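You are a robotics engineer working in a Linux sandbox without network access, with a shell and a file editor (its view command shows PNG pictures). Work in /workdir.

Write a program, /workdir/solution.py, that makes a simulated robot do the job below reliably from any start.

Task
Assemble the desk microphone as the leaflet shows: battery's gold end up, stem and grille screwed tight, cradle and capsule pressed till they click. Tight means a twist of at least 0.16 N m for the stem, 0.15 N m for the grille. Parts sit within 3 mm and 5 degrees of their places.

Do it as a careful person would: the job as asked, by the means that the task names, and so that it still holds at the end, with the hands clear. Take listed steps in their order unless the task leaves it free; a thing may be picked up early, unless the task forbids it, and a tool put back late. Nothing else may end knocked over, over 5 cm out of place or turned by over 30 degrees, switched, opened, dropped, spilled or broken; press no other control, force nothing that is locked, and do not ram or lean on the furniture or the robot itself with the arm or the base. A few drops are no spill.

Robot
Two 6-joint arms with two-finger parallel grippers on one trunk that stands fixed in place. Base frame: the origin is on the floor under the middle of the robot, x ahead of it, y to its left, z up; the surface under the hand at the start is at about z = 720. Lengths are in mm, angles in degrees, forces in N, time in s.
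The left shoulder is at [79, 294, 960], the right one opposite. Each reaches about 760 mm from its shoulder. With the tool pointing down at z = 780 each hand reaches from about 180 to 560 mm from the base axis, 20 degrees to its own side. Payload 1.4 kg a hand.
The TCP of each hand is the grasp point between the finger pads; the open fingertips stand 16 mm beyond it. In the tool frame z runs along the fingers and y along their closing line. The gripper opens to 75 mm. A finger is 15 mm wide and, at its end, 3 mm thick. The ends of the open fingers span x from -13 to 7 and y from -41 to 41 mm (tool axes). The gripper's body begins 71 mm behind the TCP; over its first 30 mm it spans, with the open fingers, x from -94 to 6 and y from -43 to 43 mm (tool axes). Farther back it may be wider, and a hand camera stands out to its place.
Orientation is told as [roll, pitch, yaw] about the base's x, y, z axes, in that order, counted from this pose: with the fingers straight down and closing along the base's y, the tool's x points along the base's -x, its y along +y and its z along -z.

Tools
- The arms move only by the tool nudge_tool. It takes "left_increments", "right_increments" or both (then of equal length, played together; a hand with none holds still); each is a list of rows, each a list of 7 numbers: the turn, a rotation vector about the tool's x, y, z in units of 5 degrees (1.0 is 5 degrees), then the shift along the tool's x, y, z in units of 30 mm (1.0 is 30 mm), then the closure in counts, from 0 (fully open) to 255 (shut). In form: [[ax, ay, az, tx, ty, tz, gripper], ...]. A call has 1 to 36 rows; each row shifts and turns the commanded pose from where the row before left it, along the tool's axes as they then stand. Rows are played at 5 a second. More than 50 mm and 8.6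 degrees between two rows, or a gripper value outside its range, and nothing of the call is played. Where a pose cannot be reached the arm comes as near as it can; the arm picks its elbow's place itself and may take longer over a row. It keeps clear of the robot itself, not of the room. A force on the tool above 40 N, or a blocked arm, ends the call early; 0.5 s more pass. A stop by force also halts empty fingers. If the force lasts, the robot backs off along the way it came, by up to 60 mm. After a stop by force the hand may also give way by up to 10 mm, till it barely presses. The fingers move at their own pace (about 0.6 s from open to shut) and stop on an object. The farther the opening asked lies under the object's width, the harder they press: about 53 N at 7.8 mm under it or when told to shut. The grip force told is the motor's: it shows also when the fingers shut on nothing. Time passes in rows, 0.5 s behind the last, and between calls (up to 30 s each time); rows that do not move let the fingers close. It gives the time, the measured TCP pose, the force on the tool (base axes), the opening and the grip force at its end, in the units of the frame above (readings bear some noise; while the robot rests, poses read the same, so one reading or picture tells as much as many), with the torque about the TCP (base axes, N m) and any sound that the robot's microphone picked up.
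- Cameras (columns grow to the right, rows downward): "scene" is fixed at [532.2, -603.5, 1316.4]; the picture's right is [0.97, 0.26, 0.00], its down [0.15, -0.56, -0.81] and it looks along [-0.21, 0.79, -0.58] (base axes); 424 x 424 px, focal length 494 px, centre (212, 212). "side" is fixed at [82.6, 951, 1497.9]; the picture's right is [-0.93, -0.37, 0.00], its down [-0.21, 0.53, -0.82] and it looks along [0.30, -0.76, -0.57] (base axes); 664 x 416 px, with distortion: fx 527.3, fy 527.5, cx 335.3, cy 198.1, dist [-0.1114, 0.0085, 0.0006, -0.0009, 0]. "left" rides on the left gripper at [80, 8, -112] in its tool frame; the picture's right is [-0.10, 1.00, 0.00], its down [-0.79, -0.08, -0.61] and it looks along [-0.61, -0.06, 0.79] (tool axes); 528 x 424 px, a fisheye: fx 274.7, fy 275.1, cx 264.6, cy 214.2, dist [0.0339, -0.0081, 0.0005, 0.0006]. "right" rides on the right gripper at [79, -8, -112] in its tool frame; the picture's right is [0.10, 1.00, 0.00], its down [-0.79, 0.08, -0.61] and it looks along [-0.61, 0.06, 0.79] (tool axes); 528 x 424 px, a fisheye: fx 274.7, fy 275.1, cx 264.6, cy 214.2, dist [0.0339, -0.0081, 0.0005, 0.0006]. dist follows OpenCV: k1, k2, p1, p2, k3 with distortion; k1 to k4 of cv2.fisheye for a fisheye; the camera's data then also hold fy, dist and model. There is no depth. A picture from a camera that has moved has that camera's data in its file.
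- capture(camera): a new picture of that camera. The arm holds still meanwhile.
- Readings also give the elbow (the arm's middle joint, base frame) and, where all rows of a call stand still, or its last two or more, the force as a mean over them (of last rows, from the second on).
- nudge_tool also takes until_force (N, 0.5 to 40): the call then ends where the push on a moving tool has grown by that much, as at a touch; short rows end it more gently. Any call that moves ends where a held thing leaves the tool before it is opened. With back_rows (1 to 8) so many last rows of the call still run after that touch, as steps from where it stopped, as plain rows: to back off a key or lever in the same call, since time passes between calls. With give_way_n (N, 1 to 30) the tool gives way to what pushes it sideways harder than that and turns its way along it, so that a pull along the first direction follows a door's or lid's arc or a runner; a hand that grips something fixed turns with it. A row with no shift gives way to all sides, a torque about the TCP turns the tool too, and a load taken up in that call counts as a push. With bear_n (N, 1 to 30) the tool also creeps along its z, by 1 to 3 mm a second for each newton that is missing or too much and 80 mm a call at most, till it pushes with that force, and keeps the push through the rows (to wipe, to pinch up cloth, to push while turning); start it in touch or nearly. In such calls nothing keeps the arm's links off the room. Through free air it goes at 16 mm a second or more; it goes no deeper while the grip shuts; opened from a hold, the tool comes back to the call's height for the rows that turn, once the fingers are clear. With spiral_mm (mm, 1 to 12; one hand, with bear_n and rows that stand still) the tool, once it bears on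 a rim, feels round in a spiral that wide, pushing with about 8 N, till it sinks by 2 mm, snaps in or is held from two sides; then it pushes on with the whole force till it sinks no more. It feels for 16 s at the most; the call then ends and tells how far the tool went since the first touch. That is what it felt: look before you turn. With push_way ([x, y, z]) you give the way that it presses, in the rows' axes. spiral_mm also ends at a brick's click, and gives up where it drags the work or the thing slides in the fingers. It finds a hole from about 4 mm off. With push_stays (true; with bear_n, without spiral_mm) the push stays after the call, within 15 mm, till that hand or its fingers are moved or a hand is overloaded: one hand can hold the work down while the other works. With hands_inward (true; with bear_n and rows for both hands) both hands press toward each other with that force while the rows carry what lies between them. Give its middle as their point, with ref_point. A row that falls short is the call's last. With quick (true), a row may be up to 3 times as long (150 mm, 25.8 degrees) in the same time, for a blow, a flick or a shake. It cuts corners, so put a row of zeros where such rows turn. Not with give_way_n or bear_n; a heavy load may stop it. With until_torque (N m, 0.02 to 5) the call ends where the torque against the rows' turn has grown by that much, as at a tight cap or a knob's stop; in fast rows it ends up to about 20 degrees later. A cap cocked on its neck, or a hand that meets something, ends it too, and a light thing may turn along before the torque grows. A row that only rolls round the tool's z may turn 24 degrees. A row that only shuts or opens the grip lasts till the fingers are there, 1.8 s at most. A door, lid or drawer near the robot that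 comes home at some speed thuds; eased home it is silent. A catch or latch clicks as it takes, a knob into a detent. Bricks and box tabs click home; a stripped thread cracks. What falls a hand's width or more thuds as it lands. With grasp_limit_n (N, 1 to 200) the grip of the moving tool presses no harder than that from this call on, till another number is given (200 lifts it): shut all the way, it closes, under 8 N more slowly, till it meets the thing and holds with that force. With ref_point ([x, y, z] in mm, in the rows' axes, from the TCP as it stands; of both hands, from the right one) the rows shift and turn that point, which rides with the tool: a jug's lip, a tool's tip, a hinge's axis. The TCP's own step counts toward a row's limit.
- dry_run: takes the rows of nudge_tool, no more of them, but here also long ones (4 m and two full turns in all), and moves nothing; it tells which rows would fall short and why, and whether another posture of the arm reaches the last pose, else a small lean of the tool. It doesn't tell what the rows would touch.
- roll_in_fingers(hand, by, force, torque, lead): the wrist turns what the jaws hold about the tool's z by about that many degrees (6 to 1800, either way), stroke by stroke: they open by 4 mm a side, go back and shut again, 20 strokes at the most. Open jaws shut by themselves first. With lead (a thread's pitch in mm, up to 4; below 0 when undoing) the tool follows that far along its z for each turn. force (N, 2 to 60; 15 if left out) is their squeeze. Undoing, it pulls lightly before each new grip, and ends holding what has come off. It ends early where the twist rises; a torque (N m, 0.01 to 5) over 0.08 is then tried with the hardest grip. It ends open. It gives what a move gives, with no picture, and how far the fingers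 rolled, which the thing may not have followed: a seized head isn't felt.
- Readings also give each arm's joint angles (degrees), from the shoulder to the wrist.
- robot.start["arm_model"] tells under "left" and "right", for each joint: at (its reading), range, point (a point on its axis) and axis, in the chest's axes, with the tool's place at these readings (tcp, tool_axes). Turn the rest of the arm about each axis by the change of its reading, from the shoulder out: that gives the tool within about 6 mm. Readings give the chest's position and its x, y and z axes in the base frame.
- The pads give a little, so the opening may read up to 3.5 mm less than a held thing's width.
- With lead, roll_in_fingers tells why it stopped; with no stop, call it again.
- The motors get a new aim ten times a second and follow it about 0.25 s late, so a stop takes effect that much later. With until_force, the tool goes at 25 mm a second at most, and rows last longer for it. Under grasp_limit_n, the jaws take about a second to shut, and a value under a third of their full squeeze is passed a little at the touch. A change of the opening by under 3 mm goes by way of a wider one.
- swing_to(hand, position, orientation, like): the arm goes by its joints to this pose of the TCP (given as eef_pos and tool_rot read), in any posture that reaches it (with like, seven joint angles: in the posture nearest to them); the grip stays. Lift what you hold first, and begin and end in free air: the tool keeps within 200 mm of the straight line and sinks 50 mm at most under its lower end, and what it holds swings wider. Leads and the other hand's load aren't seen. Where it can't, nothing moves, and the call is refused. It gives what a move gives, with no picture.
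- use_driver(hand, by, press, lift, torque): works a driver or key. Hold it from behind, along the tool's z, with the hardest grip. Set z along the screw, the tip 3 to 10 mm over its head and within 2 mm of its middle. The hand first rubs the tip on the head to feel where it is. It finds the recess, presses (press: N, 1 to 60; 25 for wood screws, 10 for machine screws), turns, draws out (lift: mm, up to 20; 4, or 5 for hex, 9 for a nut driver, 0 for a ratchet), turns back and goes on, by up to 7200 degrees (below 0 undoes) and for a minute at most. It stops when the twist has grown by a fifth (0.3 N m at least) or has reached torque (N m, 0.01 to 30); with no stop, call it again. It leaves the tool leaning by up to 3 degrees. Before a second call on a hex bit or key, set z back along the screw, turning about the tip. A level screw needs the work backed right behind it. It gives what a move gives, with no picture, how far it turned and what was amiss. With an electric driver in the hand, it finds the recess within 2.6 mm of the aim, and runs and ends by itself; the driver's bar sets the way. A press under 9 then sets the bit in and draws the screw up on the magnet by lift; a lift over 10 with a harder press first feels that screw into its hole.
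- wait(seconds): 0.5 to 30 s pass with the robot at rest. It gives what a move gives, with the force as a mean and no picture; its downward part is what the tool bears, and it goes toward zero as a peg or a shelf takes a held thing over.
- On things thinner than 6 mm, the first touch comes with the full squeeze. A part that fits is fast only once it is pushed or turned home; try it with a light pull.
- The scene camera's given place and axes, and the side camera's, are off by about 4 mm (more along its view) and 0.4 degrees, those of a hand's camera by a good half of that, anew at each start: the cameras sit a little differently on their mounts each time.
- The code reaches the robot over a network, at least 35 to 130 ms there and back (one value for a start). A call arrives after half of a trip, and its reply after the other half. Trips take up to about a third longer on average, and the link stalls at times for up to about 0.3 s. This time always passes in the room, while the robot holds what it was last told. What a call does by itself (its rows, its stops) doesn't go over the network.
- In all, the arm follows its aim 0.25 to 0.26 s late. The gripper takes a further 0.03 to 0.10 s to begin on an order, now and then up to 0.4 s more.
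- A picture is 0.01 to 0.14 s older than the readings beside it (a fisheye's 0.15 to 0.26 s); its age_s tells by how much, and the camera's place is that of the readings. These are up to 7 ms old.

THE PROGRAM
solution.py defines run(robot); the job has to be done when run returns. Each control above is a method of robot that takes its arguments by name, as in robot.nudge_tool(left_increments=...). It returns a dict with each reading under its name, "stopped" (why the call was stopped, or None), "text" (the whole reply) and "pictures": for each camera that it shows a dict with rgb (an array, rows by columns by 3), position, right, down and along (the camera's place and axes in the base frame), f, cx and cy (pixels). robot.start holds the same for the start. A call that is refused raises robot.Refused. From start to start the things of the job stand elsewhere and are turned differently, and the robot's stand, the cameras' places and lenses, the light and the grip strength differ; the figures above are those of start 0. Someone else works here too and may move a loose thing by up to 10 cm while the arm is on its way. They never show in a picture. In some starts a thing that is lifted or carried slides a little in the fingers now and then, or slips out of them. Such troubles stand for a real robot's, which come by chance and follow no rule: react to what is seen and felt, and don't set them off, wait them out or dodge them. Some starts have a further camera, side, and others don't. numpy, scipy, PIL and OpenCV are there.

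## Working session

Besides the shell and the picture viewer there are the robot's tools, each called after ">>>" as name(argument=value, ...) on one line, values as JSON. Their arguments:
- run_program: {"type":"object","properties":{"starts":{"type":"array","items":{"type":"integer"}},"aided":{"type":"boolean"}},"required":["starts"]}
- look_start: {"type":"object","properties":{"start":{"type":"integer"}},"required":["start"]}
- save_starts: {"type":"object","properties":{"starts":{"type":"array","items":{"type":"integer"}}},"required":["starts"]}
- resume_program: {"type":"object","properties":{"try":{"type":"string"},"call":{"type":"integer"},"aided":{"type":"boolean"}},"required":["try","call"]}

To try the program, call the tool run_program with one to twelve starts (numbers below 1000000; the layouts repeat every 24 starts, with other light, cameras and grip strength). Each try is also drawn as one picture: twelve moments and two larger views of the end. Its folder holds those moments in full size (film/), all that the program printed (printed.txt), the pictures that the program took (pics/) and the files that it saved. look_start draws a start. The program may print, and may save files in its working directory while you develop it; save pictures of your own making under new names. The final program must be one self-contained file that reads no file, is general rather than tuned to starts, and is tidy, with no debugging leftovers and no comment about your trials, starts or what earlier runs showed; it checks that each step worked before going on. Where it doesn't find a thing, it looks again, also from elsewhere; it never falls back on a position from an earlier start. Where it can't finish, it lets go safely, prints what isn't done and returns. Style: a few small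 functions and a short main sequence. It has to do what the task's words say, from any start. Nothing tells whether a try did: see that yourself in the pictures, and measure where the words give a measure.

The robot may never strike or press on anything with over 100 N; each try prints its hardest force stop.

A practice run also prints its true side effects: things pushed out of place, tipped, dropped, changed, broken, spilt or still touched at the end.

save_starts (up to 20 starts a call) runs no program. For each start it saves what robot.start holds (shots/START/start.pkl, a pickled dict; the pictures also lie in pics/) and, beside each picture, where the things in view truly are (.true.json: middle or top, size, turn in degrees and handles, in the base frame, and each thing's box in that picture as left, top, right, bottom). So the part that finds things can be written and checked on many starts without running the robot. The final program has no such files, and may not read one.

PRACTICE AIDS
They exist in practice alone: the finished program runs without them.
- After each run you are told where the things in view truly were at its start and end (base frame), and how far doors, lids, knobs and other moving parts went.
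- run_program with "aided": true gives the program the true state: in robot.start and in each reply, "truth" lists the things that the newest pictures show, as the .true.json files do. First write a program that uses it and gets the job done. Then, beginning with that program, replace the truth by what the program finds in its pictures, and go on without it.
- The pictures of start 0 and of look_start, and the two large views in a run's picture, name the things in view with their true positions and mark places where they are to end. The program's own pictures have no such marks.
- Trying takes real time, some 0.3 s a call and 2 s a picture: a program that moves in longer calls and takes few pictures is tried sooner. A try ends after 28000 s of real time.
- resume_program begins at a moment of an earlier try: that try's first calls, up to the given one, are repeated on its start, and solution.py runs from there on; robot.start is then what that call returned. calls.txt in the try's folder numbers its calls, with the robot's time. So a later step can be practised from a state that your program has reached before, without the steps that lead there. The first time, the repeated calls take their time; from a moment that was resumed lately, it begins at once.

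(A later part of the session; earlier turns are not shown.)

View /tmp/a.png

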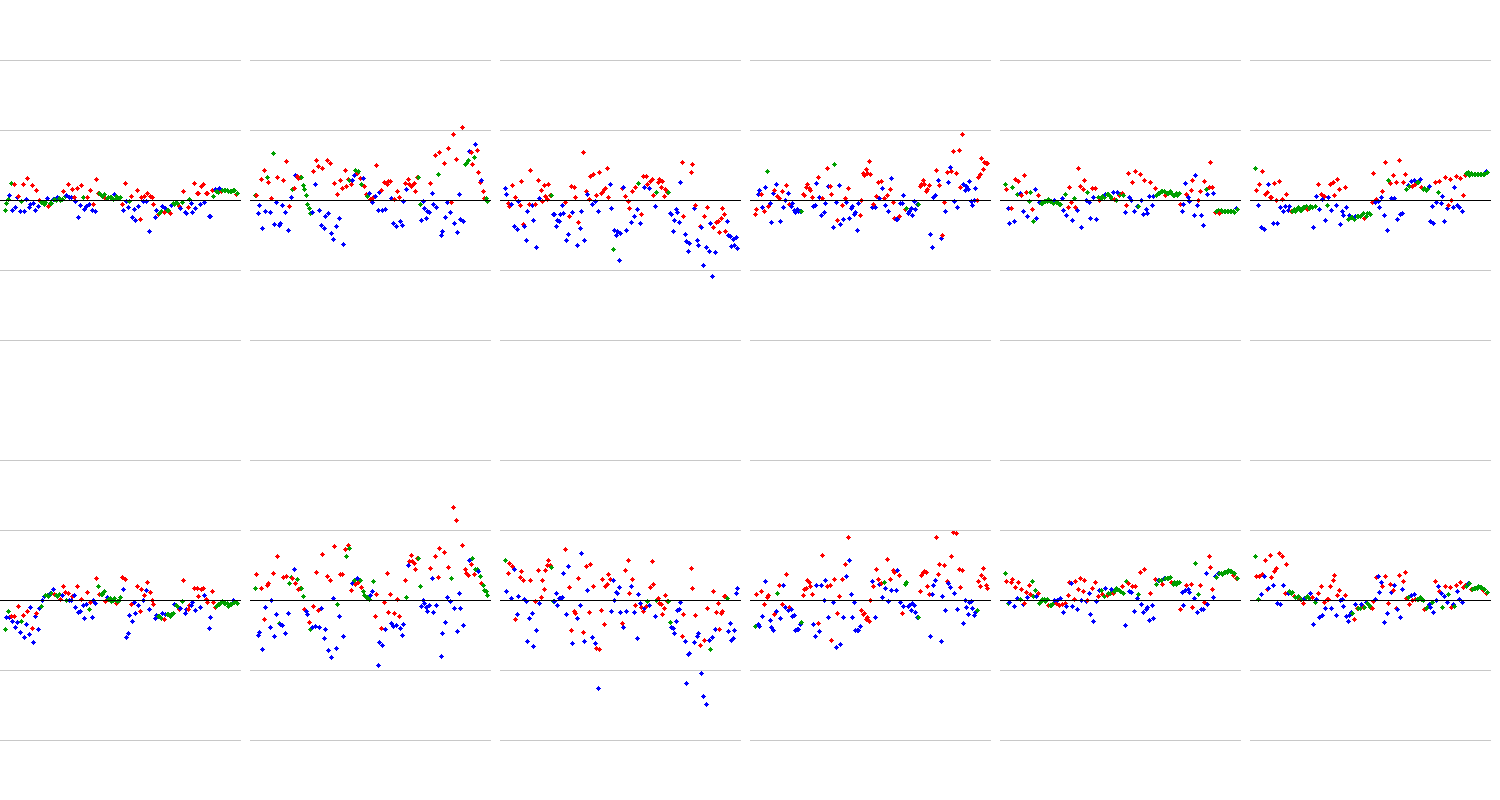

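```bash
cd /workdir; wc -l src/*.py; cat src/a_geom.py src/b_vision.py
```

```text
  200 src/a_geom.py
  246 src/b_vision.py
  108 src/c_arm.py
  211 src/d_move.py
  111 src/e_find.py
  134 src/f_world.py
  116 src/g_plan.py
  309 src/h_job.py
 1435 total
"""Assembles the desk microphone with two light arms and their hand cameras.

Lengths are in mm, angles in degrees, poses are 4x4 matrices in the base frame.
The arms' readings are some degrees off, so every picture is matched against edge models of the
parts, and a Kalman filter estimates the parts' poses and each arm's errors together.
"""
import functools
import itertools
from collections import namedtuple

import cv2
import numpy as np
from scipy.ndimage import distance_transform_edt
from scipy.spatial import ConvexHull
from scipy.spatial.distance import cdist
from scipy.spatial.transform import Rotation

TABLE_Z = 720.0
X, Y, Z = np.eye(3)
RANDOM = np.random.default_rng(0)


class Trouble(Exception):
    """A step did not work."""


# ---------------------------------------------------------------------------------- poses

def frame(shift=(0, 0, 0), turn=(0, 0, 0)):
    """Pose(s) from shift(s) and rotation vector(s)."""
    shift, turn = np.broadcast_arrays(np.asarray(shift, float), np.asarray(turn, float))
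    pose = np.zeros(shift.shape[:-1] + (4, 4))
    rotation = Rotation.from_rotvec(np.radians(turn).reshape(-1, 3))
    pose[..., :3, :3] = rotation.as_matrix().reshape(shift.shape + (3,))
    pose[..., :3, 3], pose[..., 3, 3] = shift, 1
    return pose


def spin(axis, angle):
    return frame(turn=np.multiply.outer(angle, axis))


def turn_of(pose):
    return Rotation.from_matrix(pose[..., :3, :3]).as_rotvec(degrees=True)


def carry(pose, points):
    """Points (n, 3) given in the frame of pose(s), in the frame that those are given in."""
    return points @ np.swapaxes(pose[..., :3, :3], -1, -2) + pose[..., None, :3, 3]


def inv(pose):
    return np.linalg.inv(pose)


def norm(vectors):
    return np.linalg.norm(vectors, axis=-1)


def adjoint(pose):
    """Maps a small shift and turn along a pose's own axes to the same about the base's origin."""
    axes = pose[:3, :3]
    lever = np.radians(np.cross(pose[:3, 3], axes.T).T)
    return np.block([[axes, lever], [np.zeros((3, 3)), axes]])


def between(start, end, shares):
    """Poses on the straight way from start to end."""
    shares = np.asarray(shares, float)[:, None]
    poses = start @ frame(turn=shares * turn_of(inv(start) @ end))
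    poses[:, :3, 3] += shares * (end[:3, 3] - start[:3, 3])
    return poses


def raised(pose, height):
    return frame(np.multiply.outer(height, Z)) @ pose


# --------------------------------------------------------------------------------- shapes

def ring(radius, z, centre=(0, 0), count=32):
    angles = np.linspace(0, 2 * np.pi, count, endpoint=False)
    return np.c_[radius * np.cos(angles) + centre[0], radius * np.sin(angles) + centre[1],
                 np.full(count, z)]


def lathe(*profile, centre=(0, 0)):
    return np.vstack([ring(radius, z, centre) for radius, z in profile])


def oblong(x0, x1, y0, y1, z, corner=0.0):
    """A level rectangle with rounded corners."""
    arc = ring(corner, z, count=16) if corner else np.tile([0.0, 0, z], (16, 1))
    centres = [(x1 - corner, y1 - corner), (x0 + corner, y1 - corner),
               (x0 + corner, y0 + corner), (x1 - corner, y0 + corner)]
    return np.array([arc[(4 * k + j) % 16] + [*centres[k], 0] for k in range(4) for j in range(5)])


def box(x0, x1, y0, y1, z0, z1):
    return np.array(list(itertools.product((x0, x1), (y0, y1), (z0, z1))), float)


def along(start, end, spacing):
    """Rows of (point, direction) along a line."""
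    length, count = norm(end - start), max(1, round(norm((end - start) / spacing)))
    return [[*(start + (end - start) * (k + 0.5) / count), *((end - start) / length)]
            for k in range(count) if length > 0.1]


class Shape:
    """Convex solids, and closed lines on them that show as edges."""

    def __init__(self, solids, lines=(), sunk=(), spacing=3.0, outlined=True):
        self.solids = [np.array(solid, float) for solid in solids]
        self.planes, edges = [], []
        for solid in self.solids:
            hull = ConvexHull(solid)
            self.planes.append(np.unique(hull.equations.round(3), axis=0))
            for face, k in itertools.product(range(len(hull.simplices) * outlined), range(3)):
                other = hull.neighbors[face, k]
                sides = hull.equations[[face, other], :3]
                if other > face and sides[0] @ sides[1] < 0.9999:
                    ends = solid[np.delete(hull.simplices[face], k)]
                    edges += [[*row, *sides.ravel(), 1.5] for row in along(*ends, spacing)]
        for depth, group in ((1.5, lines), (10, sunk)):
            for line in map(np.array, group):
                for ends in zip(line, np.roll(line, -1, axis=0)[:len(line) - (len(line) == 2)]):
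                    edges += [[*row, *Z, *-Z, depth] for row in along(*ends, spacing)]
        self.edges = np.array(edges).reshape(-1, 13)
        self.height = max(solid[:, 2].max() for solid in self.solids)

    def edges_from(self, eye):
        """Points, directions and depths below the surface of the lines and the outline."""
        view = eye - self.edges[:, :3]
        one, other = ((view * self.edges[:, k:k + 3]).sum(1) for k in (6, 9))
        edges = self.edges[one * other < 0]
        return edges[:, :3], edges[:, 3:6], edges[:, 12]

    def hides(self, points, eye, depths, grown):
        """Whether the solids, grown by so much, stand between the eye and the points."""
        view = eye - points
        starts = points + view * (depths / norm(view))[:, None]
        hidden = np.zeros(len(points), bool)
        for planes in self.planes:
            rate = view @ planes[:, :3].T + 1e-9
            crossing = (grown - planes[:, 3] - starts @ planes[:, :3].T) / rate
            enter = np.where(rate < 0, crossing, 0).max(1).clip(0)
            hidden |= enter < np.where(rate > 0, crossing, 1).min(1).clip(None, 1)
        return hidden

    def distance(self, points):
        """A lower bound on the points' distance from the solids."""
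        result = np.full(points.shape[:-1], np.inf)
        for solid, planes in zip(self.solids, self.planes):
            gap = norm(np.maximum(0, np.maximum(solid.min(0) - points, points - solid.max(0))))
            near = gap < 75
            faces = (points[near] @ planes[:, :3].T + planes[:, 3]).max(-1)
            gap[near] = np.where(faces > 0, np.maximum(faces, gap[near]), faces)
            result = np.minimum(result, gap)
        return result


def finger(side):
    """A finger in the tool's frame, with its pad in the plane y = 0."""
    tip = [(-8, 0, 15.4), (5.3, 0, 15.4), (5.4, 2.1, 15.4), (-8, 2.1, 15.4)]
    waist = [(-29, 0, -16.7), (7.6, 0, -16.7), (7.6, 6.1, -16.7), (-29, 6.1, -16.7)]
    root = [(-52, 0, -50), (7.9, 0, -50), (7.9, 19.8, -50), (-52, 19.8, -50)]
    lines = [[(-7.7, 0, 13.9), (-39.4, 0, -32)], [(5.44, 2.2, 14.24), (7.61, 6.12, -16.7)],
             [(7.61, 6.12, -16.7), (7.88, 19.79, -49.9)], [(-5.9, 0.23, 15), (-0.9, 0.35, 15.36)]]
    solids = [tip + waist, waist + root, box(-94, 11, 0, 23, -72, -50)]
    return Shape([np.array(solid) * (1, side, 1) for solid in solids],
                 [np.array(line) * (1, side, 1) for line in lines], outlined=False)


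STUD, SOCKET, PLATE = 11.5, -46.5, 17.5       # on the foot: two places along its y, and its top
SHEET = np.array([(-210.4, -60.3, 4.7), (210.4, -60.3, 4.7), (210.4, 17.2, 295), (-210.4, 17.2, 295)])
DISC = [carry(frame((0, 0, 146), (90, 0, 0)), ring(30, z)) for z in (-3.8, 3.8)]
SHAPES = {
    "foot": Shape([np.vstack([oblong(-w, w, -w - 11.6, w + 11.6, z, 12)
                              for w, z in ((51, 0), (52, 1.5), (52, 15.8), (50.5, PLATE))]),
                   lathe((4.8, PLATE), (4.8, 29), (4, 30), centre=(0, STUD))],
                  [oblong(-6.6, 6.6, SOCKET - 4.6, SOCKET + 4.6, PLATE)], spacing=5),
    "stem": Shape([lathe((13, 0), (13, 35.3), (12.4, 36)), lathe((5.9, 36), (5.9, 46.8), (4.8, 48))],
                  [ring(12.5, 36), ring(4.8, 48, count=12)]),
    "cradle": Shape([lathe((12, 0), (12, 12)), lathe((26.7, 12), (26.7, 40.7))], [ring(22.1, 41), ring(26.7, 40.7)]),
    "body": Shape([lathe((20, 0), (20.9, 1.3), (20.9, 59), (19.5, 61)), lathe((18.5, 61), (18.5, 70.9))],
                  [ring(13.65, 70.8), ring(18.4, 70.9)], sunk=[ring(7.5, 64, count=16)]),
    "battery": Shape([lathe((6.9, 0.4), (6.9, 48.7))], [ring(6.75, 48.7, count=16), ring(6.95, 33.6, count=16)]),
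    "capsule": Shape([lathe((12.9, 0), (12.9, 30), (11, 32))], [ring(10.5, 32.1)]),
    "sleeve": Shape([lathe((17.4, 0), (17.4, 29.2), (15, 32))], [ring(17.4, 29.2)]),
    "grille": Shape([lathe((22, 0), (22, 43.4), (19, 47))], [ring(19, 47), ring(21.9, 43.4)]),
    "shield": Shape([box(-6, 6, -4, 4, 1.3, 14), box(-7, 7, -5, 5, 14, 29.5), lathe((3.5, 29.5), (3.5, 117)),
                     np.vstack(DISC)], [oblong(-7, 7, -5, 5, 29.5)], spacing=(3, 1, 7)),
    "holder": Shape([np.vstack([oblong(-86, 38, -18, 18, z, 4) for z in (0, 16.2)])],
                    [oblong(-86, 38, -18, 18, 16.2, 4), ring(7.5, 16.2, (-66, 0), 16)], spacing=6),
    "leaflet": Shape([np.vstack([SHEET, oblong(-210, 210, -60, 60, 0)])], [SHEET], spacing=12,
                     outlined=False),
}
FINGERS = {side: finger(side) for side in (-1, 1)}
PALM = Shape([box(-94, 8, -45, 45, -101, -58)], outlined=False)


# ------------------------------------------------------------------------------- pictures

MATERIALS = {                                 # logs of brightness, redness and blueness; their spreads
    "table": (-0.15, -0.01, 0, 0.5, 0.035, 0.03), "mirror": (-0.5, -0.02, 0, 0.35, 0.04, 0.03),
    "steel": (-0.1, 0.13, 0.075, 0.45, 0.03, 0.035), "white": (0.25, 0.13, 0.06, 0.25, 0.04, 0.04),
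    "dark": (-1.3, 0.14, 0.11, 0.7, 0.04, 0.04), "black": (-2.3, 0.13, 0.1, 0.4, 0.1, 0.07),
    "cord": (-1.7, 0.4, 0.02, 0.4, 0.2, 0.05), "blue": (-1.4, -0.27, 0.62, 0.45, 0.14, 0.2),
    "green": (-0.9, -0.45, -0.38, 0.4, 0.18, 0.15), "gold": (-0.5, 0.22, -0.62, 0.5, 0.08, 0.22),
    "orange": (-0.6, 0.72, -0.72, 0.7, 0.17, 0.22),
}


class Picture:
    """A hand camera's fisheye picture, prepared for finding edges."""

    def __init__(self, data):
        self.data = data
        self.rgb = cv2.GaussianBlur(data["rgb"].astype(np.float32) / 255, (0, 0), 0.6)
        self.size = np.array(self.rgb.shape[1::-1])
        self.slopes = [cv2.Sobel(self.rgb, cv2.CV_32F, *order, ksize=1) / 2 for order in ((1, 0), (0, 1))]
        gain = 1 / (0.25 + cv2.blur(self.rgb.max(2), (9, 9)))
        across = [norm(self.slopes[0] * np.float32(np.cos(a)) + self.slopes[1] * np.float32(np.sin(a))) * gain
                  for a in np.arange(8) * np.pi / 8]
        clear = [np.maximum(across[k] - across[k - 4], 0) for k in range(8)]
        self.edginess = np.array([cv2.GaussianBlur(c / (c + 0.03), (0, 0), 0.7) for c in clear])

    def materials(self):
        """How well each pixel's colour, beside the green table's, fits each material (0 to 1)."""
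        red, green, blue = np.moveaxis(np.log(self.rgb + 0.04), -1, 0)
        colours = np.dstack([green, red - green, blue - green])
        plain = colours[(green > -1.7) & (abs(colours[..., 1:]) < 0.35).all(-1)]
        greenness = -plain[:, 1:].mean(1)
        colours -= np.median(plain[greenness > np.percentile(greenness, 95) - 0.04], axis=0)
        return {name: 1 / (1 + (norm((colours - row[:3]) / row[3:]) / 2.5) ** 4) for name, row in MATERIALS.items()}

    def project(self, points):
        """Pixels of points in the camera's frame."""
        data = self.data
        radius = norm(points[..., :2]) + 1e-9
        angle = np.arctan2(radius, points[..., 2])
        scale = angle * np.polyval([*data["dist"][::-1], 1], np.minimum(angle, 1.4) ** 2) / radius
        return points[..., :2] * scale[..., None] * (data["f"], data["fy"]) + (data["cx"] - 0.5, data["cy"] - 0.5)

    def shows(self, pixels):
        offset = np.abs(pixels - self.size / 2)
        return (offset < self.size / 2 - 4).all(-1) & (norm(offset) < 0.55 * self.size[0])

    def index(self, pixels):
        return tuple(np.moveaxis(np.rint(pixels).clip(0, self.size - 1).astype(int), -1, 0)[::-1])

    def edge_score(self, pixels, normals):
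        """How clearly the picture has an edge across each normal (0 to 1)."""
        bins = np.rint(np.arctan2(normals[..., 1], normals[..., 0]) * 8 / np.pi).astype(int) % 8
        return self.edginess[(bins, *self.index(pixels))]

    def nearest_edges(self, pixels, normals, reach):
        """How far along each normal the best edge lies, and how much to trust it."""
        steps = np.arange(-reach - 1, reach + 1.1, 0.5)
        probes = (pixels[:, None] + steps[:, None] * normals[:, None]).astype(np.float32)
        dx, dy = (cv2.remap(slope, probes, None, cv2.INTER_LINEAR) for slope in self.slopes)
        nx, ny = normals.T[..., None, None]
        across, lengthwise = norm(dx * nx + dy * ny), norm(dy * nx - dx * ny)
        mid = across[:, 2:-2]
        peak = (mid >= across[:, 1:-3]) & (mid > across[:, 3:-1]) & (mid > 1.5 * lengthwise[:, 2:-2])
        best = (peak * np.sqrt(mid) * np.exp(-0.5 * (steps[2:-2] / reach) ** 2)).argmax(1) + 2
        before, top, after = (across[np.arange(len(best)), best + k] for k in (-2, 0, 2))
        offsets = steps[best] + (0.5 * (before - after) / (before - 2 * top + after - 1e-9)).clip(-0.5, 0.5)
        return offsets, peak.any(1) * ((top - 0.008) / 0.04).clip(0, 1)


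# --------------------------------------------------------------------------------- filter

class Filter:
    """The joint covariance of all that is estimated."""

    def __init__(self):
        self.covariance, self.members = np.zeros((0, 0)), []

    def add(self, member, spread):
        count = len(self.covariance)
        self.covariance = np.pad(self.covariance, (0, len(spread)))
        self.members.append(member)
        index = np.arange(count, count + len(spread))
        self.loosen(index, spread)
        return index

    def loosen(self, index, spread, kept=0.0):
        """Keeps a share of these values' errors, and adds new ones."""
        self.covariance[:, index] *= kept
        self.covariance.T[:, index] *= kept
        self.covariance[index, index] += np.square(spread)

    def nudge(self, step):
        for member in self.members:
            member.nudge(step[member.index])

    def gain(self, rows):
        spread = self.covariance @ rows.T
        return np.linalg.solve(rows @ spread + np.eye(len(rows)), spread.T).T


class Body:
    """Something rigid whose pose is estimated, on its parent (None: the room)."""

    def __init__(self, name, shape, estimate):
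        self.name, self.shape, self.estimate = name, shape, estimate
        self.parent, self.local, self.known, self.seen, self.rated, self.tries = None, np.eye(4), False, False, 0, 0
        self.index = estimate.add(self, np.zeros(6))
        self.freedom = np.array([1, 1, 0, 0, 0, name in ("foot", "holder", "leaflet")])

    @property
    def pose(self):
        return self.parent.pose @ self.local if self.parent else self.local

    @property
    def root(self):
        """The body that it rides on in the end, or itself."""
        return self.parent.root if isinstance(self.parent, Body) else self

    def put(self, parent, local, spread):
        self.parent, self.local, self.known, self.seen = parent, local, True, False
        self.estimate.loosen(self.index, spread)

    def slacken(self, spread):
        """Lets the body have shifted and turned by so much in its parent's frame."""
        root = adjoint(inv(self.local)) * spread
        self.estimate.covariance[np.ix_(self.index, self.index)] += root @ root.T

    def slacken_own(self, spread):
        """Lets the body have shifted and turned by so much along its own axes."""
        self.estimate.loosen(self.index, spread, 1)

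    def nudge(self, step):
        self.local = self.local @ frame(step[:3], step[3:])

    def motion(self):
        """How the body moves with each estimated value."""
        motion = self.parent.motion() if self.parent else np.zeros((6, len(self.estimate.covariance)))
        motion[:, self.index] += adjoint(self.pose)
        return motion


def hidden(points, camera, bodies, depths=1.5):
    """Which points, each allowed to lie so deep under a surface, these bodies hide from the camera."""
    result, depths = np.zeros(len(points), bool), np.broadcast_to(depths, len(points))
    for body in bodies:
        there, left = inv(body.pose), ~result
        result[left] = body.shape.hides(carry(there, points[left]), (there @ camera.pose)[:3, 3], depths[left],
                                        2.0 if body.name == "hand" else -0.6)
    return result


class Sighting:
    """A body's visible edges in one picture."""

    def __init__(self, body, camera, picture, others):
        self.body, self.camera, self.picture = body, camera, picture
        view = inv(camera.pose) @ body.pose
        points, directions, depths = body.shape.edges_from(inv(view)[:3, 3])
        keep = picture.shows(picture.project(carry(view, points)))
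        keep[keep] = ~hidden(carry(body.pose, points[keep]), camera, others, depths[keep])
        self.points, self.directions = points[keep], directions[keep]
        self.share, self.score, self.seen = keep.sum() / max(len(keep), 1), 0.0, False

    def linearise(self):
        """Pixels, edge normals, the pixels' change with the body's pose, and that pose's change
        with each estimated value."""
        view, project = inv(self.camera.pose) @ self.body.pose, self.picture.project
        pixels = project(carry(view, self.points))
        ahead = project(carry(view, self.points + 0.1 * self.directions)) - pixels
        normals = ahead[:, ::-1] * (1, -1) / (norm(ahead)[:, None] + 1e-12)
        steps = 0.01 * np.eye(6)
        change = (project(carry(view @ frame(steps[:, :3], steps[:, 3:]), self.points)) - pixels) / 0.01
        motion = adjoint(inv(self.body.pose)) @ (self.body.motion() - self.camera.motion())
        return pixels, normals, change, motion

    def search(self, spread=None):
        """Finds the step to the best fitting pose, within a spread or what the estimate allows."""
        pixels, normals, change, motion = self.linearise()
        values, vectors = np.linalg.eigh(motion @ self.body.estimate.covariance @ motion.T)
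        root = vectors * np.sqrt(values.clip(0)) if spread is None else np.diag(spread)
        change = np.tensordot(root.T, change, 1)
        blur = np.sqrt((change ** 2).sum((0, 2)).mean())
        best = np.zeros(6)
        for width, count in ((1.6, int(np.clip(40 * blur ** 2, 100, 5000))), (3 / max(blur, 3), 300), (1 / max(blur, 2), 200)):
            tries = best + np.vstack([np.zeros(6), RANDOM.normal(0, width, (count, 6))])
            scores = self.picture.edge_score(pixels + np.tensordot(tries, change, 1), normals).mean(1)
            winner = np.argmax(scores - 0.003 * (tries ** 2).sum(1))
            best = tries[winner]
        self.step, self.score, self.blur = root @ best, scores[winner], blur

    def equations(self, reach, step=np.zeros(6)):
        """Six weighted equations on the estimated values, from the edges near the body's."""
        pixels, normals, change, motion = self.linearise()
        slopes = (change * normals).sum(-1).T
        offsets, trust = self.picture.nearest_edges(pixels + np.tensordot(step, change, 1), normals, reach)
        self.quality = np.mean(trust.clip(0, 0.3) / 0.3 * (abs(offsets) < 0.8))
        weights = trust / (1 + (3 * offsets / reach) ** 2) ** 2
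        weights = np.sqrt(weights / (1 + weights.sum() / 30)) / 0.35
        basis, triangle = np.linalg.qr(slopes * weights[:, None])
        return triangle @ motion, basis.T @ (weights * (offsets + slopes @ step))

    def match(self, spread):
        """Searches for the body; the wider the search, the better it has to fit."""
        self.search(spread)
        rows, misses = self.equations(2, self.step)
        self.seen = self.score > np.interp(self.blur, (2, 8), (0.2, 0.45)) and self.quality > 0.3
        if self.seen and self.blur > 5 and self.body.name in PATCHES and self.body.parent is None:
            fit = self.body.pose @ frame(*np.split(self.step, 2))
            self.seen = likeness(PATCHES[self.body.name], fit, self.camera, self.picture) > 0.55
        return rows, misses


def absorb(estimate, camera, picture, bodies, others, spread=None):
    """Corrects the estimate by these bodies in a picture. Returns the sightings of those in view."""
    prior, moved, sightings = estimate.covariance.copy(), 0, {}
    for body in bodies * 2:
        body.seen = body in sightings and sightings[body].seen
        if body in sightings and (sightings[body].seen or sightings[body].blur < 3):
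            continue
        sighting = Sighting(body, camera, picture, [other for other in others if not other.name == body.name == "hand"])
        if len(sighting.points) < 14:
            continue
        sightings[body] = sighting
        rows, misses = sighting.match(spread)
        body.seen = sighting.seen
        if sighting.seen:
            gain = estimate.gain(rows)
            estimate.nudge(gain @ misses)
            estimate.covariance -= gain @ rows @ estimate.covariance
            moved = moved + gain @ misses
    seen = [sighting for sighting in sightings.values() if sighting.seen]
    if seen:
        estimate.covariance = prior
        for reach in (2.5, 2, 1.5, 1.5):
            rows, misses = map(np.concatenate, zip(*(sighting.equations(reach) for sighting in seen)))
            gain = estimate.gain(rows)
            step = gain @ (misses + rows @ moved) - moved
            estimate.nudge(step)
            moved = moved + step
        posterior = prior - gain @ rows @ prior
        estimate.covariance = (posterior + posterior.T) / 2
    return sightings
```

```bash
cd /workdir; cat src/c_arm.py src/d_move.py
```

```text
# ----------------------------------------------------------------------------------- arms

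DOWN = spin(Y, 180)                           # the tool pointing down, closing along y
AXES = np.array([Z, Y, Y, Y, X, Z])
LINKS = np.array([(0, 0, 0), (20, 0, 0), (0, 0, 264), (245, 0, 60), (0, 0, -74), (0, 0, 0)], float)
FLANGE = frame((-44, 0, -166.3)) @ DOWN
LIMITS = np.array([(-140, 140), (-88, 118), (-76, 85), (-178, -2), (-88, 88), (-118, 118)], float)


def joint_frames(joints):
    """The frames of the six joints and the tool, from the arm's mount."""
    frames, pose = [], np.eye(4)
    for link, axis, angle in zip(LINKS, AXES, np.moveaxis(joints, -1, 0)):
        pose = pose @ frame(link, np.multiply.outer(angle, axis))
        frames.append(pose)
    return np.stack(frames + [pose @ FLANGE], axis=-3)


def joints_for(tool):
    """Joint angles for tool pose(s) given from the arm's mount; out of reach, the elbow's is -90."""
    wrist = tool @ inv(FLANGE)
    x, y, z = np.moveaxis(wrist[..., :3, 3], -1, 0)
    swivel = np.degrees(np.arctan2(y, x))
    m = spin(Z, -swivel) @ wrist
    pitch = np.arctan2(m[..., 0, 2], m[..., 2, 2])
    out = np.hypot(x, y) - LINKS[1, 0] - LINKS[4, 2] * np.sin(pitch)
    up = z - LINKS[4, 2] * np.cos(pitch)
    upper, fore = norm(LINKS[2:4])
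    cosine = (out ** 2 + up ** 2 - upper ** 2 - fore ** 2) / (2 * upper * fore)
    bend = np.arccos(cosine.clip(-1, 1))
    shoulder = np.arctan2(out, up) - np.arctan2(fore * np.sin(bend), upper + fore * np.cos(bend))
    elbow = np.where(cosine < 1, bend - np.arctan2(LINKS[3, 0], LINKS[3, 2]), -np.pi / 2)
    angles = [shoulder, elbow, pitch - shoulder - elbow, np.arcsin(-m[..., 1, 2].clip(-1, 1)),
              np.arctan2(m[..., 1, 0], m[..., 1, 1])]
    return np.stack([swivel, *map(np.degrees, angles)], axis=-1)


def sag_levers(joints):
    """The lever (m) of the hand's weight about each joint."""
    frames = joint_frames(joints)
    hand = carry(frames[..., 6, :, :], np.array([(-44.0, 0, -125)]))
    axes = (frames[..., :6, :3, :3] @ AXES[..., None])[..., 0]
    return (np.cross(hand - frames[..., :6, :3, 3], -Z) * axes).sum(-1) / 1000


class Kinematics:
    """An arm's estimated errors: joint offsets, sag, play and the shift of its mount."""

    OFFSETS, SAG, PLAY, SHIFT = slice(0, 6), slice(6, 12), slice(12, 18), slice(18, 21)
    PLAY_SPREAD = np.array([0.25, 0.12, 0.18, 0.3, 0.3, 0.3])

    def __init__(self, side, estimate, start):
        self.side, self.estimate = side, estimate
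        swivel, shoulder = np.array(start["arm_model"][side]["point"][:2]) + start["chest position"]
        self.mount = np.array([*swivel[:2], shoulder[2]])
        self.errors = np.zeros(21)
        self.errors[self.SAG], self.joints = (0, 1, 2, 8, 8, 0), np.zeros(6)
        self.index = estimate.add(self, np.r_[1, 1, 1, 3, 2, 2.5, 0, 1, 2, 6, 6, 0, self.PLAY_SPREAD, 3, 3, 6])
        self.take(start)

    def take(self, reading):
        axes = Rotation.from_euler("xyz", reading[f"{self.side}_tool_rot"], degrees=True)
        self.read = frame(reading[f"{self.side}_eef_pos"], axes.as_rotvec(degrees=True)) @ DOWN
        joints = joints_for(frame(-self.mount) @ self.read)
        kept = 1 / (1 + abs(joints - self.joints) / 4)
        self.joints, self.levers = joints, sag_levers(joints)
        self.errors[self.PLAY] *= kept
        self.estimate.loosen(self.index[self.PLAY], self.PLAY_SPREAD * np.sqrt(1 - kept ** 2), kept)
        self.nudge(0)

    def bends(self, levers):
        return self.errors[self.OFFSETS] + self.errors[self.SAG] * levers + self.errors[self.PLAY]

    def nudge(self, step):
        self.errors += step
        self.base = frame(self.mount + self.errors[self.SHIFT])
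        self.frames = self.base @ joint_frames(self.joints + self.bends(self.levers))
        self.pose = self.frames[6]

    def motion(self):
        turns = np.array([adjoint(pose)[:, 3:] @ axis for pose, axis in zip(self.frames, AXES)]).T
        motion = np.zeros((6, len(self.estimate.covariance)))
        motion[:, self.index] = np.hstack([turns, turns * self.levers, turns, np.eye(6, 3)])
        return motion

    def solve(self, poses):
        """The true joint angles that put the tool at these poses."""
        return joints_for(inv(self.base) @ poses)

    def joints_read(self, poses):
        joints = self.solve(poses)
        return joints - self.bends(sag_levers(joints))

    def readings_at(self, poses):
        """What the tool's pose reads at these true poses."""
        return frame(self.mount) @ joint_frames(self.joints_read(poses))[..., 6, :, :]

    def slack(self, poses):
        """How far the joints are from their limits at these poses."""
        joints = self.joints_read(poses)
        return np.minimum(joints - LIMITS[:, 0], LIMITS[:, 1] - joints).min(-1)


def camera_pose(data):
    axes = Rotation.from_matrix(np.array([data["right"], data["down"], data["along"]]).T)
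    return frame(data["position"], axes.as_rotvec(degrees=True))


def beads(start, end, radius):
    """Balls (x, y, z, radius) that cover a rod."""
    count = int(norm(np.subtract(end, start)) / (1.2 * radius)) + 2
    return [[*point, radius] for point in np.linspace(start, end, count)]


def hand_balls(width):
    """Balls that cover the gripper and its camera, in the tool's frame."""
    balls = beads((-44, 0, -100), (-44, 0, -170), 33) + beads((0, 0, -122), (70, 0, -122), 10)
    for y in (-27, 0, 27):
        balls += beads((-77, y, -85), (-11, y, -85), 20)
    for z, front, back, radius in ((13, -6, 3, 2.5), (8, -9, 3, 3), (2, -13, 3, 3.5), (-6, -18, 3, 4),
                                   (-15, -24, 3, 5), (-27, -30, 1, 7), (-41, -38, -1, 10), (-58, -82, -2, 13)):
        for y in np.array((-1, 1)) * (width / 2 + 0.7 * radius):
            balls += beads((front, y, z), (back, y, z), radius)
    return np.array(balls + [[88, y, -122, 17] for y in (-9, 9)])


LINK_BALLS = {2: np.array(beads((0, 0, 30), (245, 0, 60), 34)),
              4: np.array([(64, 0, 0, 40), (35, 0, 0, 36), (-10, 0, 0, 36), (0, 0, 74, 42)], float)}
PLATFORM = Shape([box(-100, 160, -450, 450, 780, 858)]
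                 + [lathe((75, 858), (75, 1000), centre=(60, y)) for y in (-300, 300)], outlined=False)


def stance(point, heading, pitch=0):
    """The tool's pose at a point, with its fingers swung from straight down toward the heading."""
    return frame(point, np.multiply.outer(heading, Z)) @ spin(Y, -np.asarray(pitch)) @ DOWN


class Arm:
    """Moves one arm to true poses, clear of what is known."""

    def __init__(self, side, world):
        self.side, self.world, start = side, world, world.robot.start
        self.kin = Kinematics(side, world.estimate, start)
        self.camera = Body("camera", None, world.estimate)
        self.camera.put(self.kin, inv(self.kin.read) @ camera_pose(start["pictures"][side]), [2.3] * 3 + [0.25] * 3)
        self.hand = [Body("hand", shape, world.estimate) for shape in (FINGERS[-1], FINGERS[1], PALM)]
        self.rest = stance((230, 1.35 * self.kin.mount[1], 985), 0)
        self.closure, self.held, self.grip, self.retreat = 0, None, None, None

    @property
    def pose(self):
        return self.kin.pose

    @property
    def other(self):
        return next(arm for arm in self.world.arms if arm is not self)

    @property
    def gripping(self):
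        return -5 < self.width - self.grip.width < 2.5

    def take(self, reading):
        self.kin.take(reading)
        self.width, self.push = reading[f"{self.side}_width"], reading[f"{self.side}_force"][2]
        for body, side in zip(self.hand, (-1, 1, 0)):
            body.put(self.kin, frame(side * self.width / 2 * Y), [0, 0.3 * abs(side), 0, 0, 0, 0])

    def balls(self, poses, width, load=None):
        """Centres and radii of balls that cover the arm and its load at these poses."""
        frames = self.kin.base @ joint_frames(self.kin.solve(poses))
        groups = [(6, hand_balls(width)), *LINK_BALLS.items()]
        if load:
            groups.append((6, np.pad(carry(load.local, load.shape.edges[::9, :3]), ((0, 0), (0, 1)))))
        centres = [carry(frames[..., link, :, :], balls[:, :3]) for link, balls in groups]
        return np.concatenate(centres, -2), np.concatenate([balls[:, 3] for _, balls in groups])

    def gaps(self, poses, width, ignored=(), beside=None):
        """Each ball's distance from the nearest obstacle; the other arm may be imagined elsewhere."""
        centres, radii = self.balls(poses, width, None if self.held in ignored else self.held)
        gaps = self.world.clearance(centres, [self.held, *ignored])
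        theirs, sizes = self.other.balls(*beside or (self.other.pose, self.other.width))
        near = ((centres > theirs.min(0) - 110) & (centres < theirs.max(0) + 110)).all(-1)
        gaps[near] = np.minimum(gaps[near], (cdist(centres[near], theirs) - sizes).min(1))
        return gaps - radii

    def room(self, poses, width, ignored=(), beside=None):
        """How well the arm fits at these poses: 0 is touching or out of reach, 1 is ample."""
        room = (self.kin.slack(poses) / 16).clip(0, 1)
        reached = room > 0
        if reached.any():
            gaps = self.gaps(poses[reached], width, ignored, beside)
            ample, hand = np.full(gaps.shape[-1], 30.0), hand_balls(width)
            ample[:len(hand)] = np.interp(-hand[:, 2], (-13, 60, 120), (6, 20, 30))
            centres, radii = self.balls(poses[reached], width)
            tidy = np.interp((self.world.clutter_gaps(centres) - radii).min(-1), (0, 12), (0.5, 1))
            room[reached] = np.minimum(room[reached], (gaps / ample).min(-1)) * tidy
        return room

    def steps_to(self, poses):
        """Steps through true poses, each in the frame of the one before."""
        readings = np.array([self.kin.read, *self.kin.readings_at(poses)])
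        return inv(readings[:-1]) @ readings[1:]

    def rows(self, steps):
        rows = [[*turn_of(step) / 5, *step[:3, 3] / 30, self.closure] for step in steps]
        return {f"{self.side}_increments": np.array(rows).tolist()}

    def allowed(self, poses):
        """Whether the robot's own check lets the arm through these poses."""
        steps = self.steps_to(poses[::-(len(poses) // 36 + 1)][::-1])
        return "every row is in reach" in self.world.robot.dry_run(**self.rows(steps))["text"]

    def play(self, steps, **options):
        """Plays steps. Returns why that stopped, if it did."""
        reply = self.world.robot.nudge_tool(**self.rows(steps), **options)
        self.world.take(reply)
        return reply["stopped"]

    def follow(self, poses, **options):
        """Goes through true poses, a row for each. Returns whether a stop on torque ended that."""
        if self.kin.slack(poses).min() < -2:
            raise Trouble(f"the {self.side} arm can't reach that far")
        poses = np.vstack([self.straight_to(poses[0], 45, 8), poses[1:]])
        steps = self.steps_to(poses)
        for first in range(0, len(steps), 36):
            stopped = self.play(steps[first:first + 36], **options)
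            if stopped and "torque grew" not in stopped:
                raise Trouble(stopped)
            if stopped:
                return True
            miss = inv(poses[:first + 36][-1]) @ self.pose
            if norm(miss[:3, 3]) > 30 or norm(turn_of(miss)) > 12:
                raise Trouble(f"the {self.side} arm has fallen short")
        return False

    def straight_to(self, goal, shift, turn):
        """Poses on the straight way to a goal, at most such a shift and turn apart."""
        way = inv(self.pose) @ goal
        count = int(max(norm(way[:3, 3]) / shift, norm(turn_of(way)) / turn)) + 1
        return between(self.pose, goal, np.arange(1, count + 1) / count)

    def line(self, goal):
        self.follow(self.straight_to(goal, 12, 5))

    def creep(self, goal, way, pace=12, push=6, near=0.8):
        """Nears the goal along a way, mending its course step by step, till it is there or is
        pushed up with so many newtons."""
        pushes = [self.push]
        for _ in range(40):
            left = (goal - self.pose)[:3, 3] @ way
            if left < near or self.push - np.percentile(pushes, 30).clip(-4, 2) > push:
                break
            self.line(frame(min(np.clip(0.45 * left, 3, pace) - left, 0) * way) @ goal)
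            pushes.append(self.push)

    def press(self, goal, push, done=lambda: False):
        """Goes down over a goal in short steps, till it is past it or is pushed up with so many newtons."""
        for _ in range(40):
            left = self.pose[2, 3] - goal[2, 3]
            if left < 0 or self.push > push or done():
                break
            self.line(raised(goal, left - 4 - np.clip(0.4 * self.push, 0, 4)))

    def ease(self):
        """Lifts the hand till it no longer pushes."""
        for _ in range(4):
            if self.push > 3:
                self.line(raised(self.pose, 1.3 * min(self.push, 16)))

    def leg(self, start, end, pace):
        """Poses on the joints' straight way from start to end, setting off and arriving gently."""
        start, end = self.kin.solve(start), self.kin.solve(end)
        poses = joint_frames(np.linspace(start, end, 6))[:, 6]
        steps = inv(poses[:-1]) @ poses[1:]
        count = int(7.9 * max(norm(steps[:, :3, 3]).max(), 6 * norm(turn_of(steps)).max()) / pace) + 2
        shares = np.sin(np.arange(1, count + 1) * np.pi / 2 / count) ** 2
        return self.kin.base @ joint_frames(start + np.outer(shares, end - start))[:, 6]

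    def ways_to(self, goal, margin, detours):
        """Yields short ways to the goal, as poses, that keep a margin from everything."""
        ends = np.array([self.pose, goal])
        places, leasts = self.balls(ends, self.width, self.held)[0], self.gaps(ends, self.width)

        def clear(start, end):
            poses = self.leg(start, end, 22)
            gone = norm(self.balls(poses, self.width, self.held)[0][:, None] - places)
            needed = np.minimum(leasts.min(1)[:, None] - 2 + 0.01 * margin * gone, margin).min(1)
            return (self.gaps(poses, self.width) > needed).all()

        def near(end):
            inward = (self.kin.mount - end[:3, 3]) * (1, 1, 0)
            shifts = RANDOM.uniform((-0.05, 0), (0.4, 260), (detours, 2)) @ np.array([inward, Z])
            shifts += RANDOM.normal(0, 0.15, (detours, 3)) * norm(shifts)[:, None]
            poses = frame(shifts) @ end @ frame(np.outer(RANDOM.uniform(-40, 0, detours), Z))
            poses = poses @ spin(Y, RANDOM.normal(0, 0.08, detours) * norm(shifts))
            return [end] + [via for via in poses[self.kin.slack(poses) > 4] if clear(end, via)]

        ways = np.array([(ends[0], *vias, goal) for vias in itertools.product(near(ends[0]), near(goal))])
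        lengths = norm(np.diff(self.kin.solve(ways), axis=1) * (4, 4, 3, 2, 2, 1)).sum(1)
        ways = list(ways[lengths.argsort()])
        for way in ways[:40] + ways[40::len(ways) // 150 + 1]:
            if clear(*way[1:3]):
                yield np.vstack([self.leg(a, b, 36) for a, b in itertools.pairwise(way) if (a != b).any()])

    def travel(self, goal):
        """Goes to a pose by a way that keeps clear of everything."""
        if abs(goal - self.pose)[:3, 3].max() < 10 and norm(turn_of(inv(goal) @ self.pose)) < 4:
            return
        for margin, detours in ((25, 1), (25, 25), (18, 60), (8, 120)):
            for way in itertools.islice(self.ways_to(goal, margin, detours), 4):
                if self.allowed(way):
                    return self.follow(way)
        raise Trouble(f"the {self.side} arm has no clear way")

    def set_grip(self, width, **options):
        self.closure = float(np.clip(255 * (1 - width / 75), 0, 255))
        self.play([np.eye(4)], **options)
```

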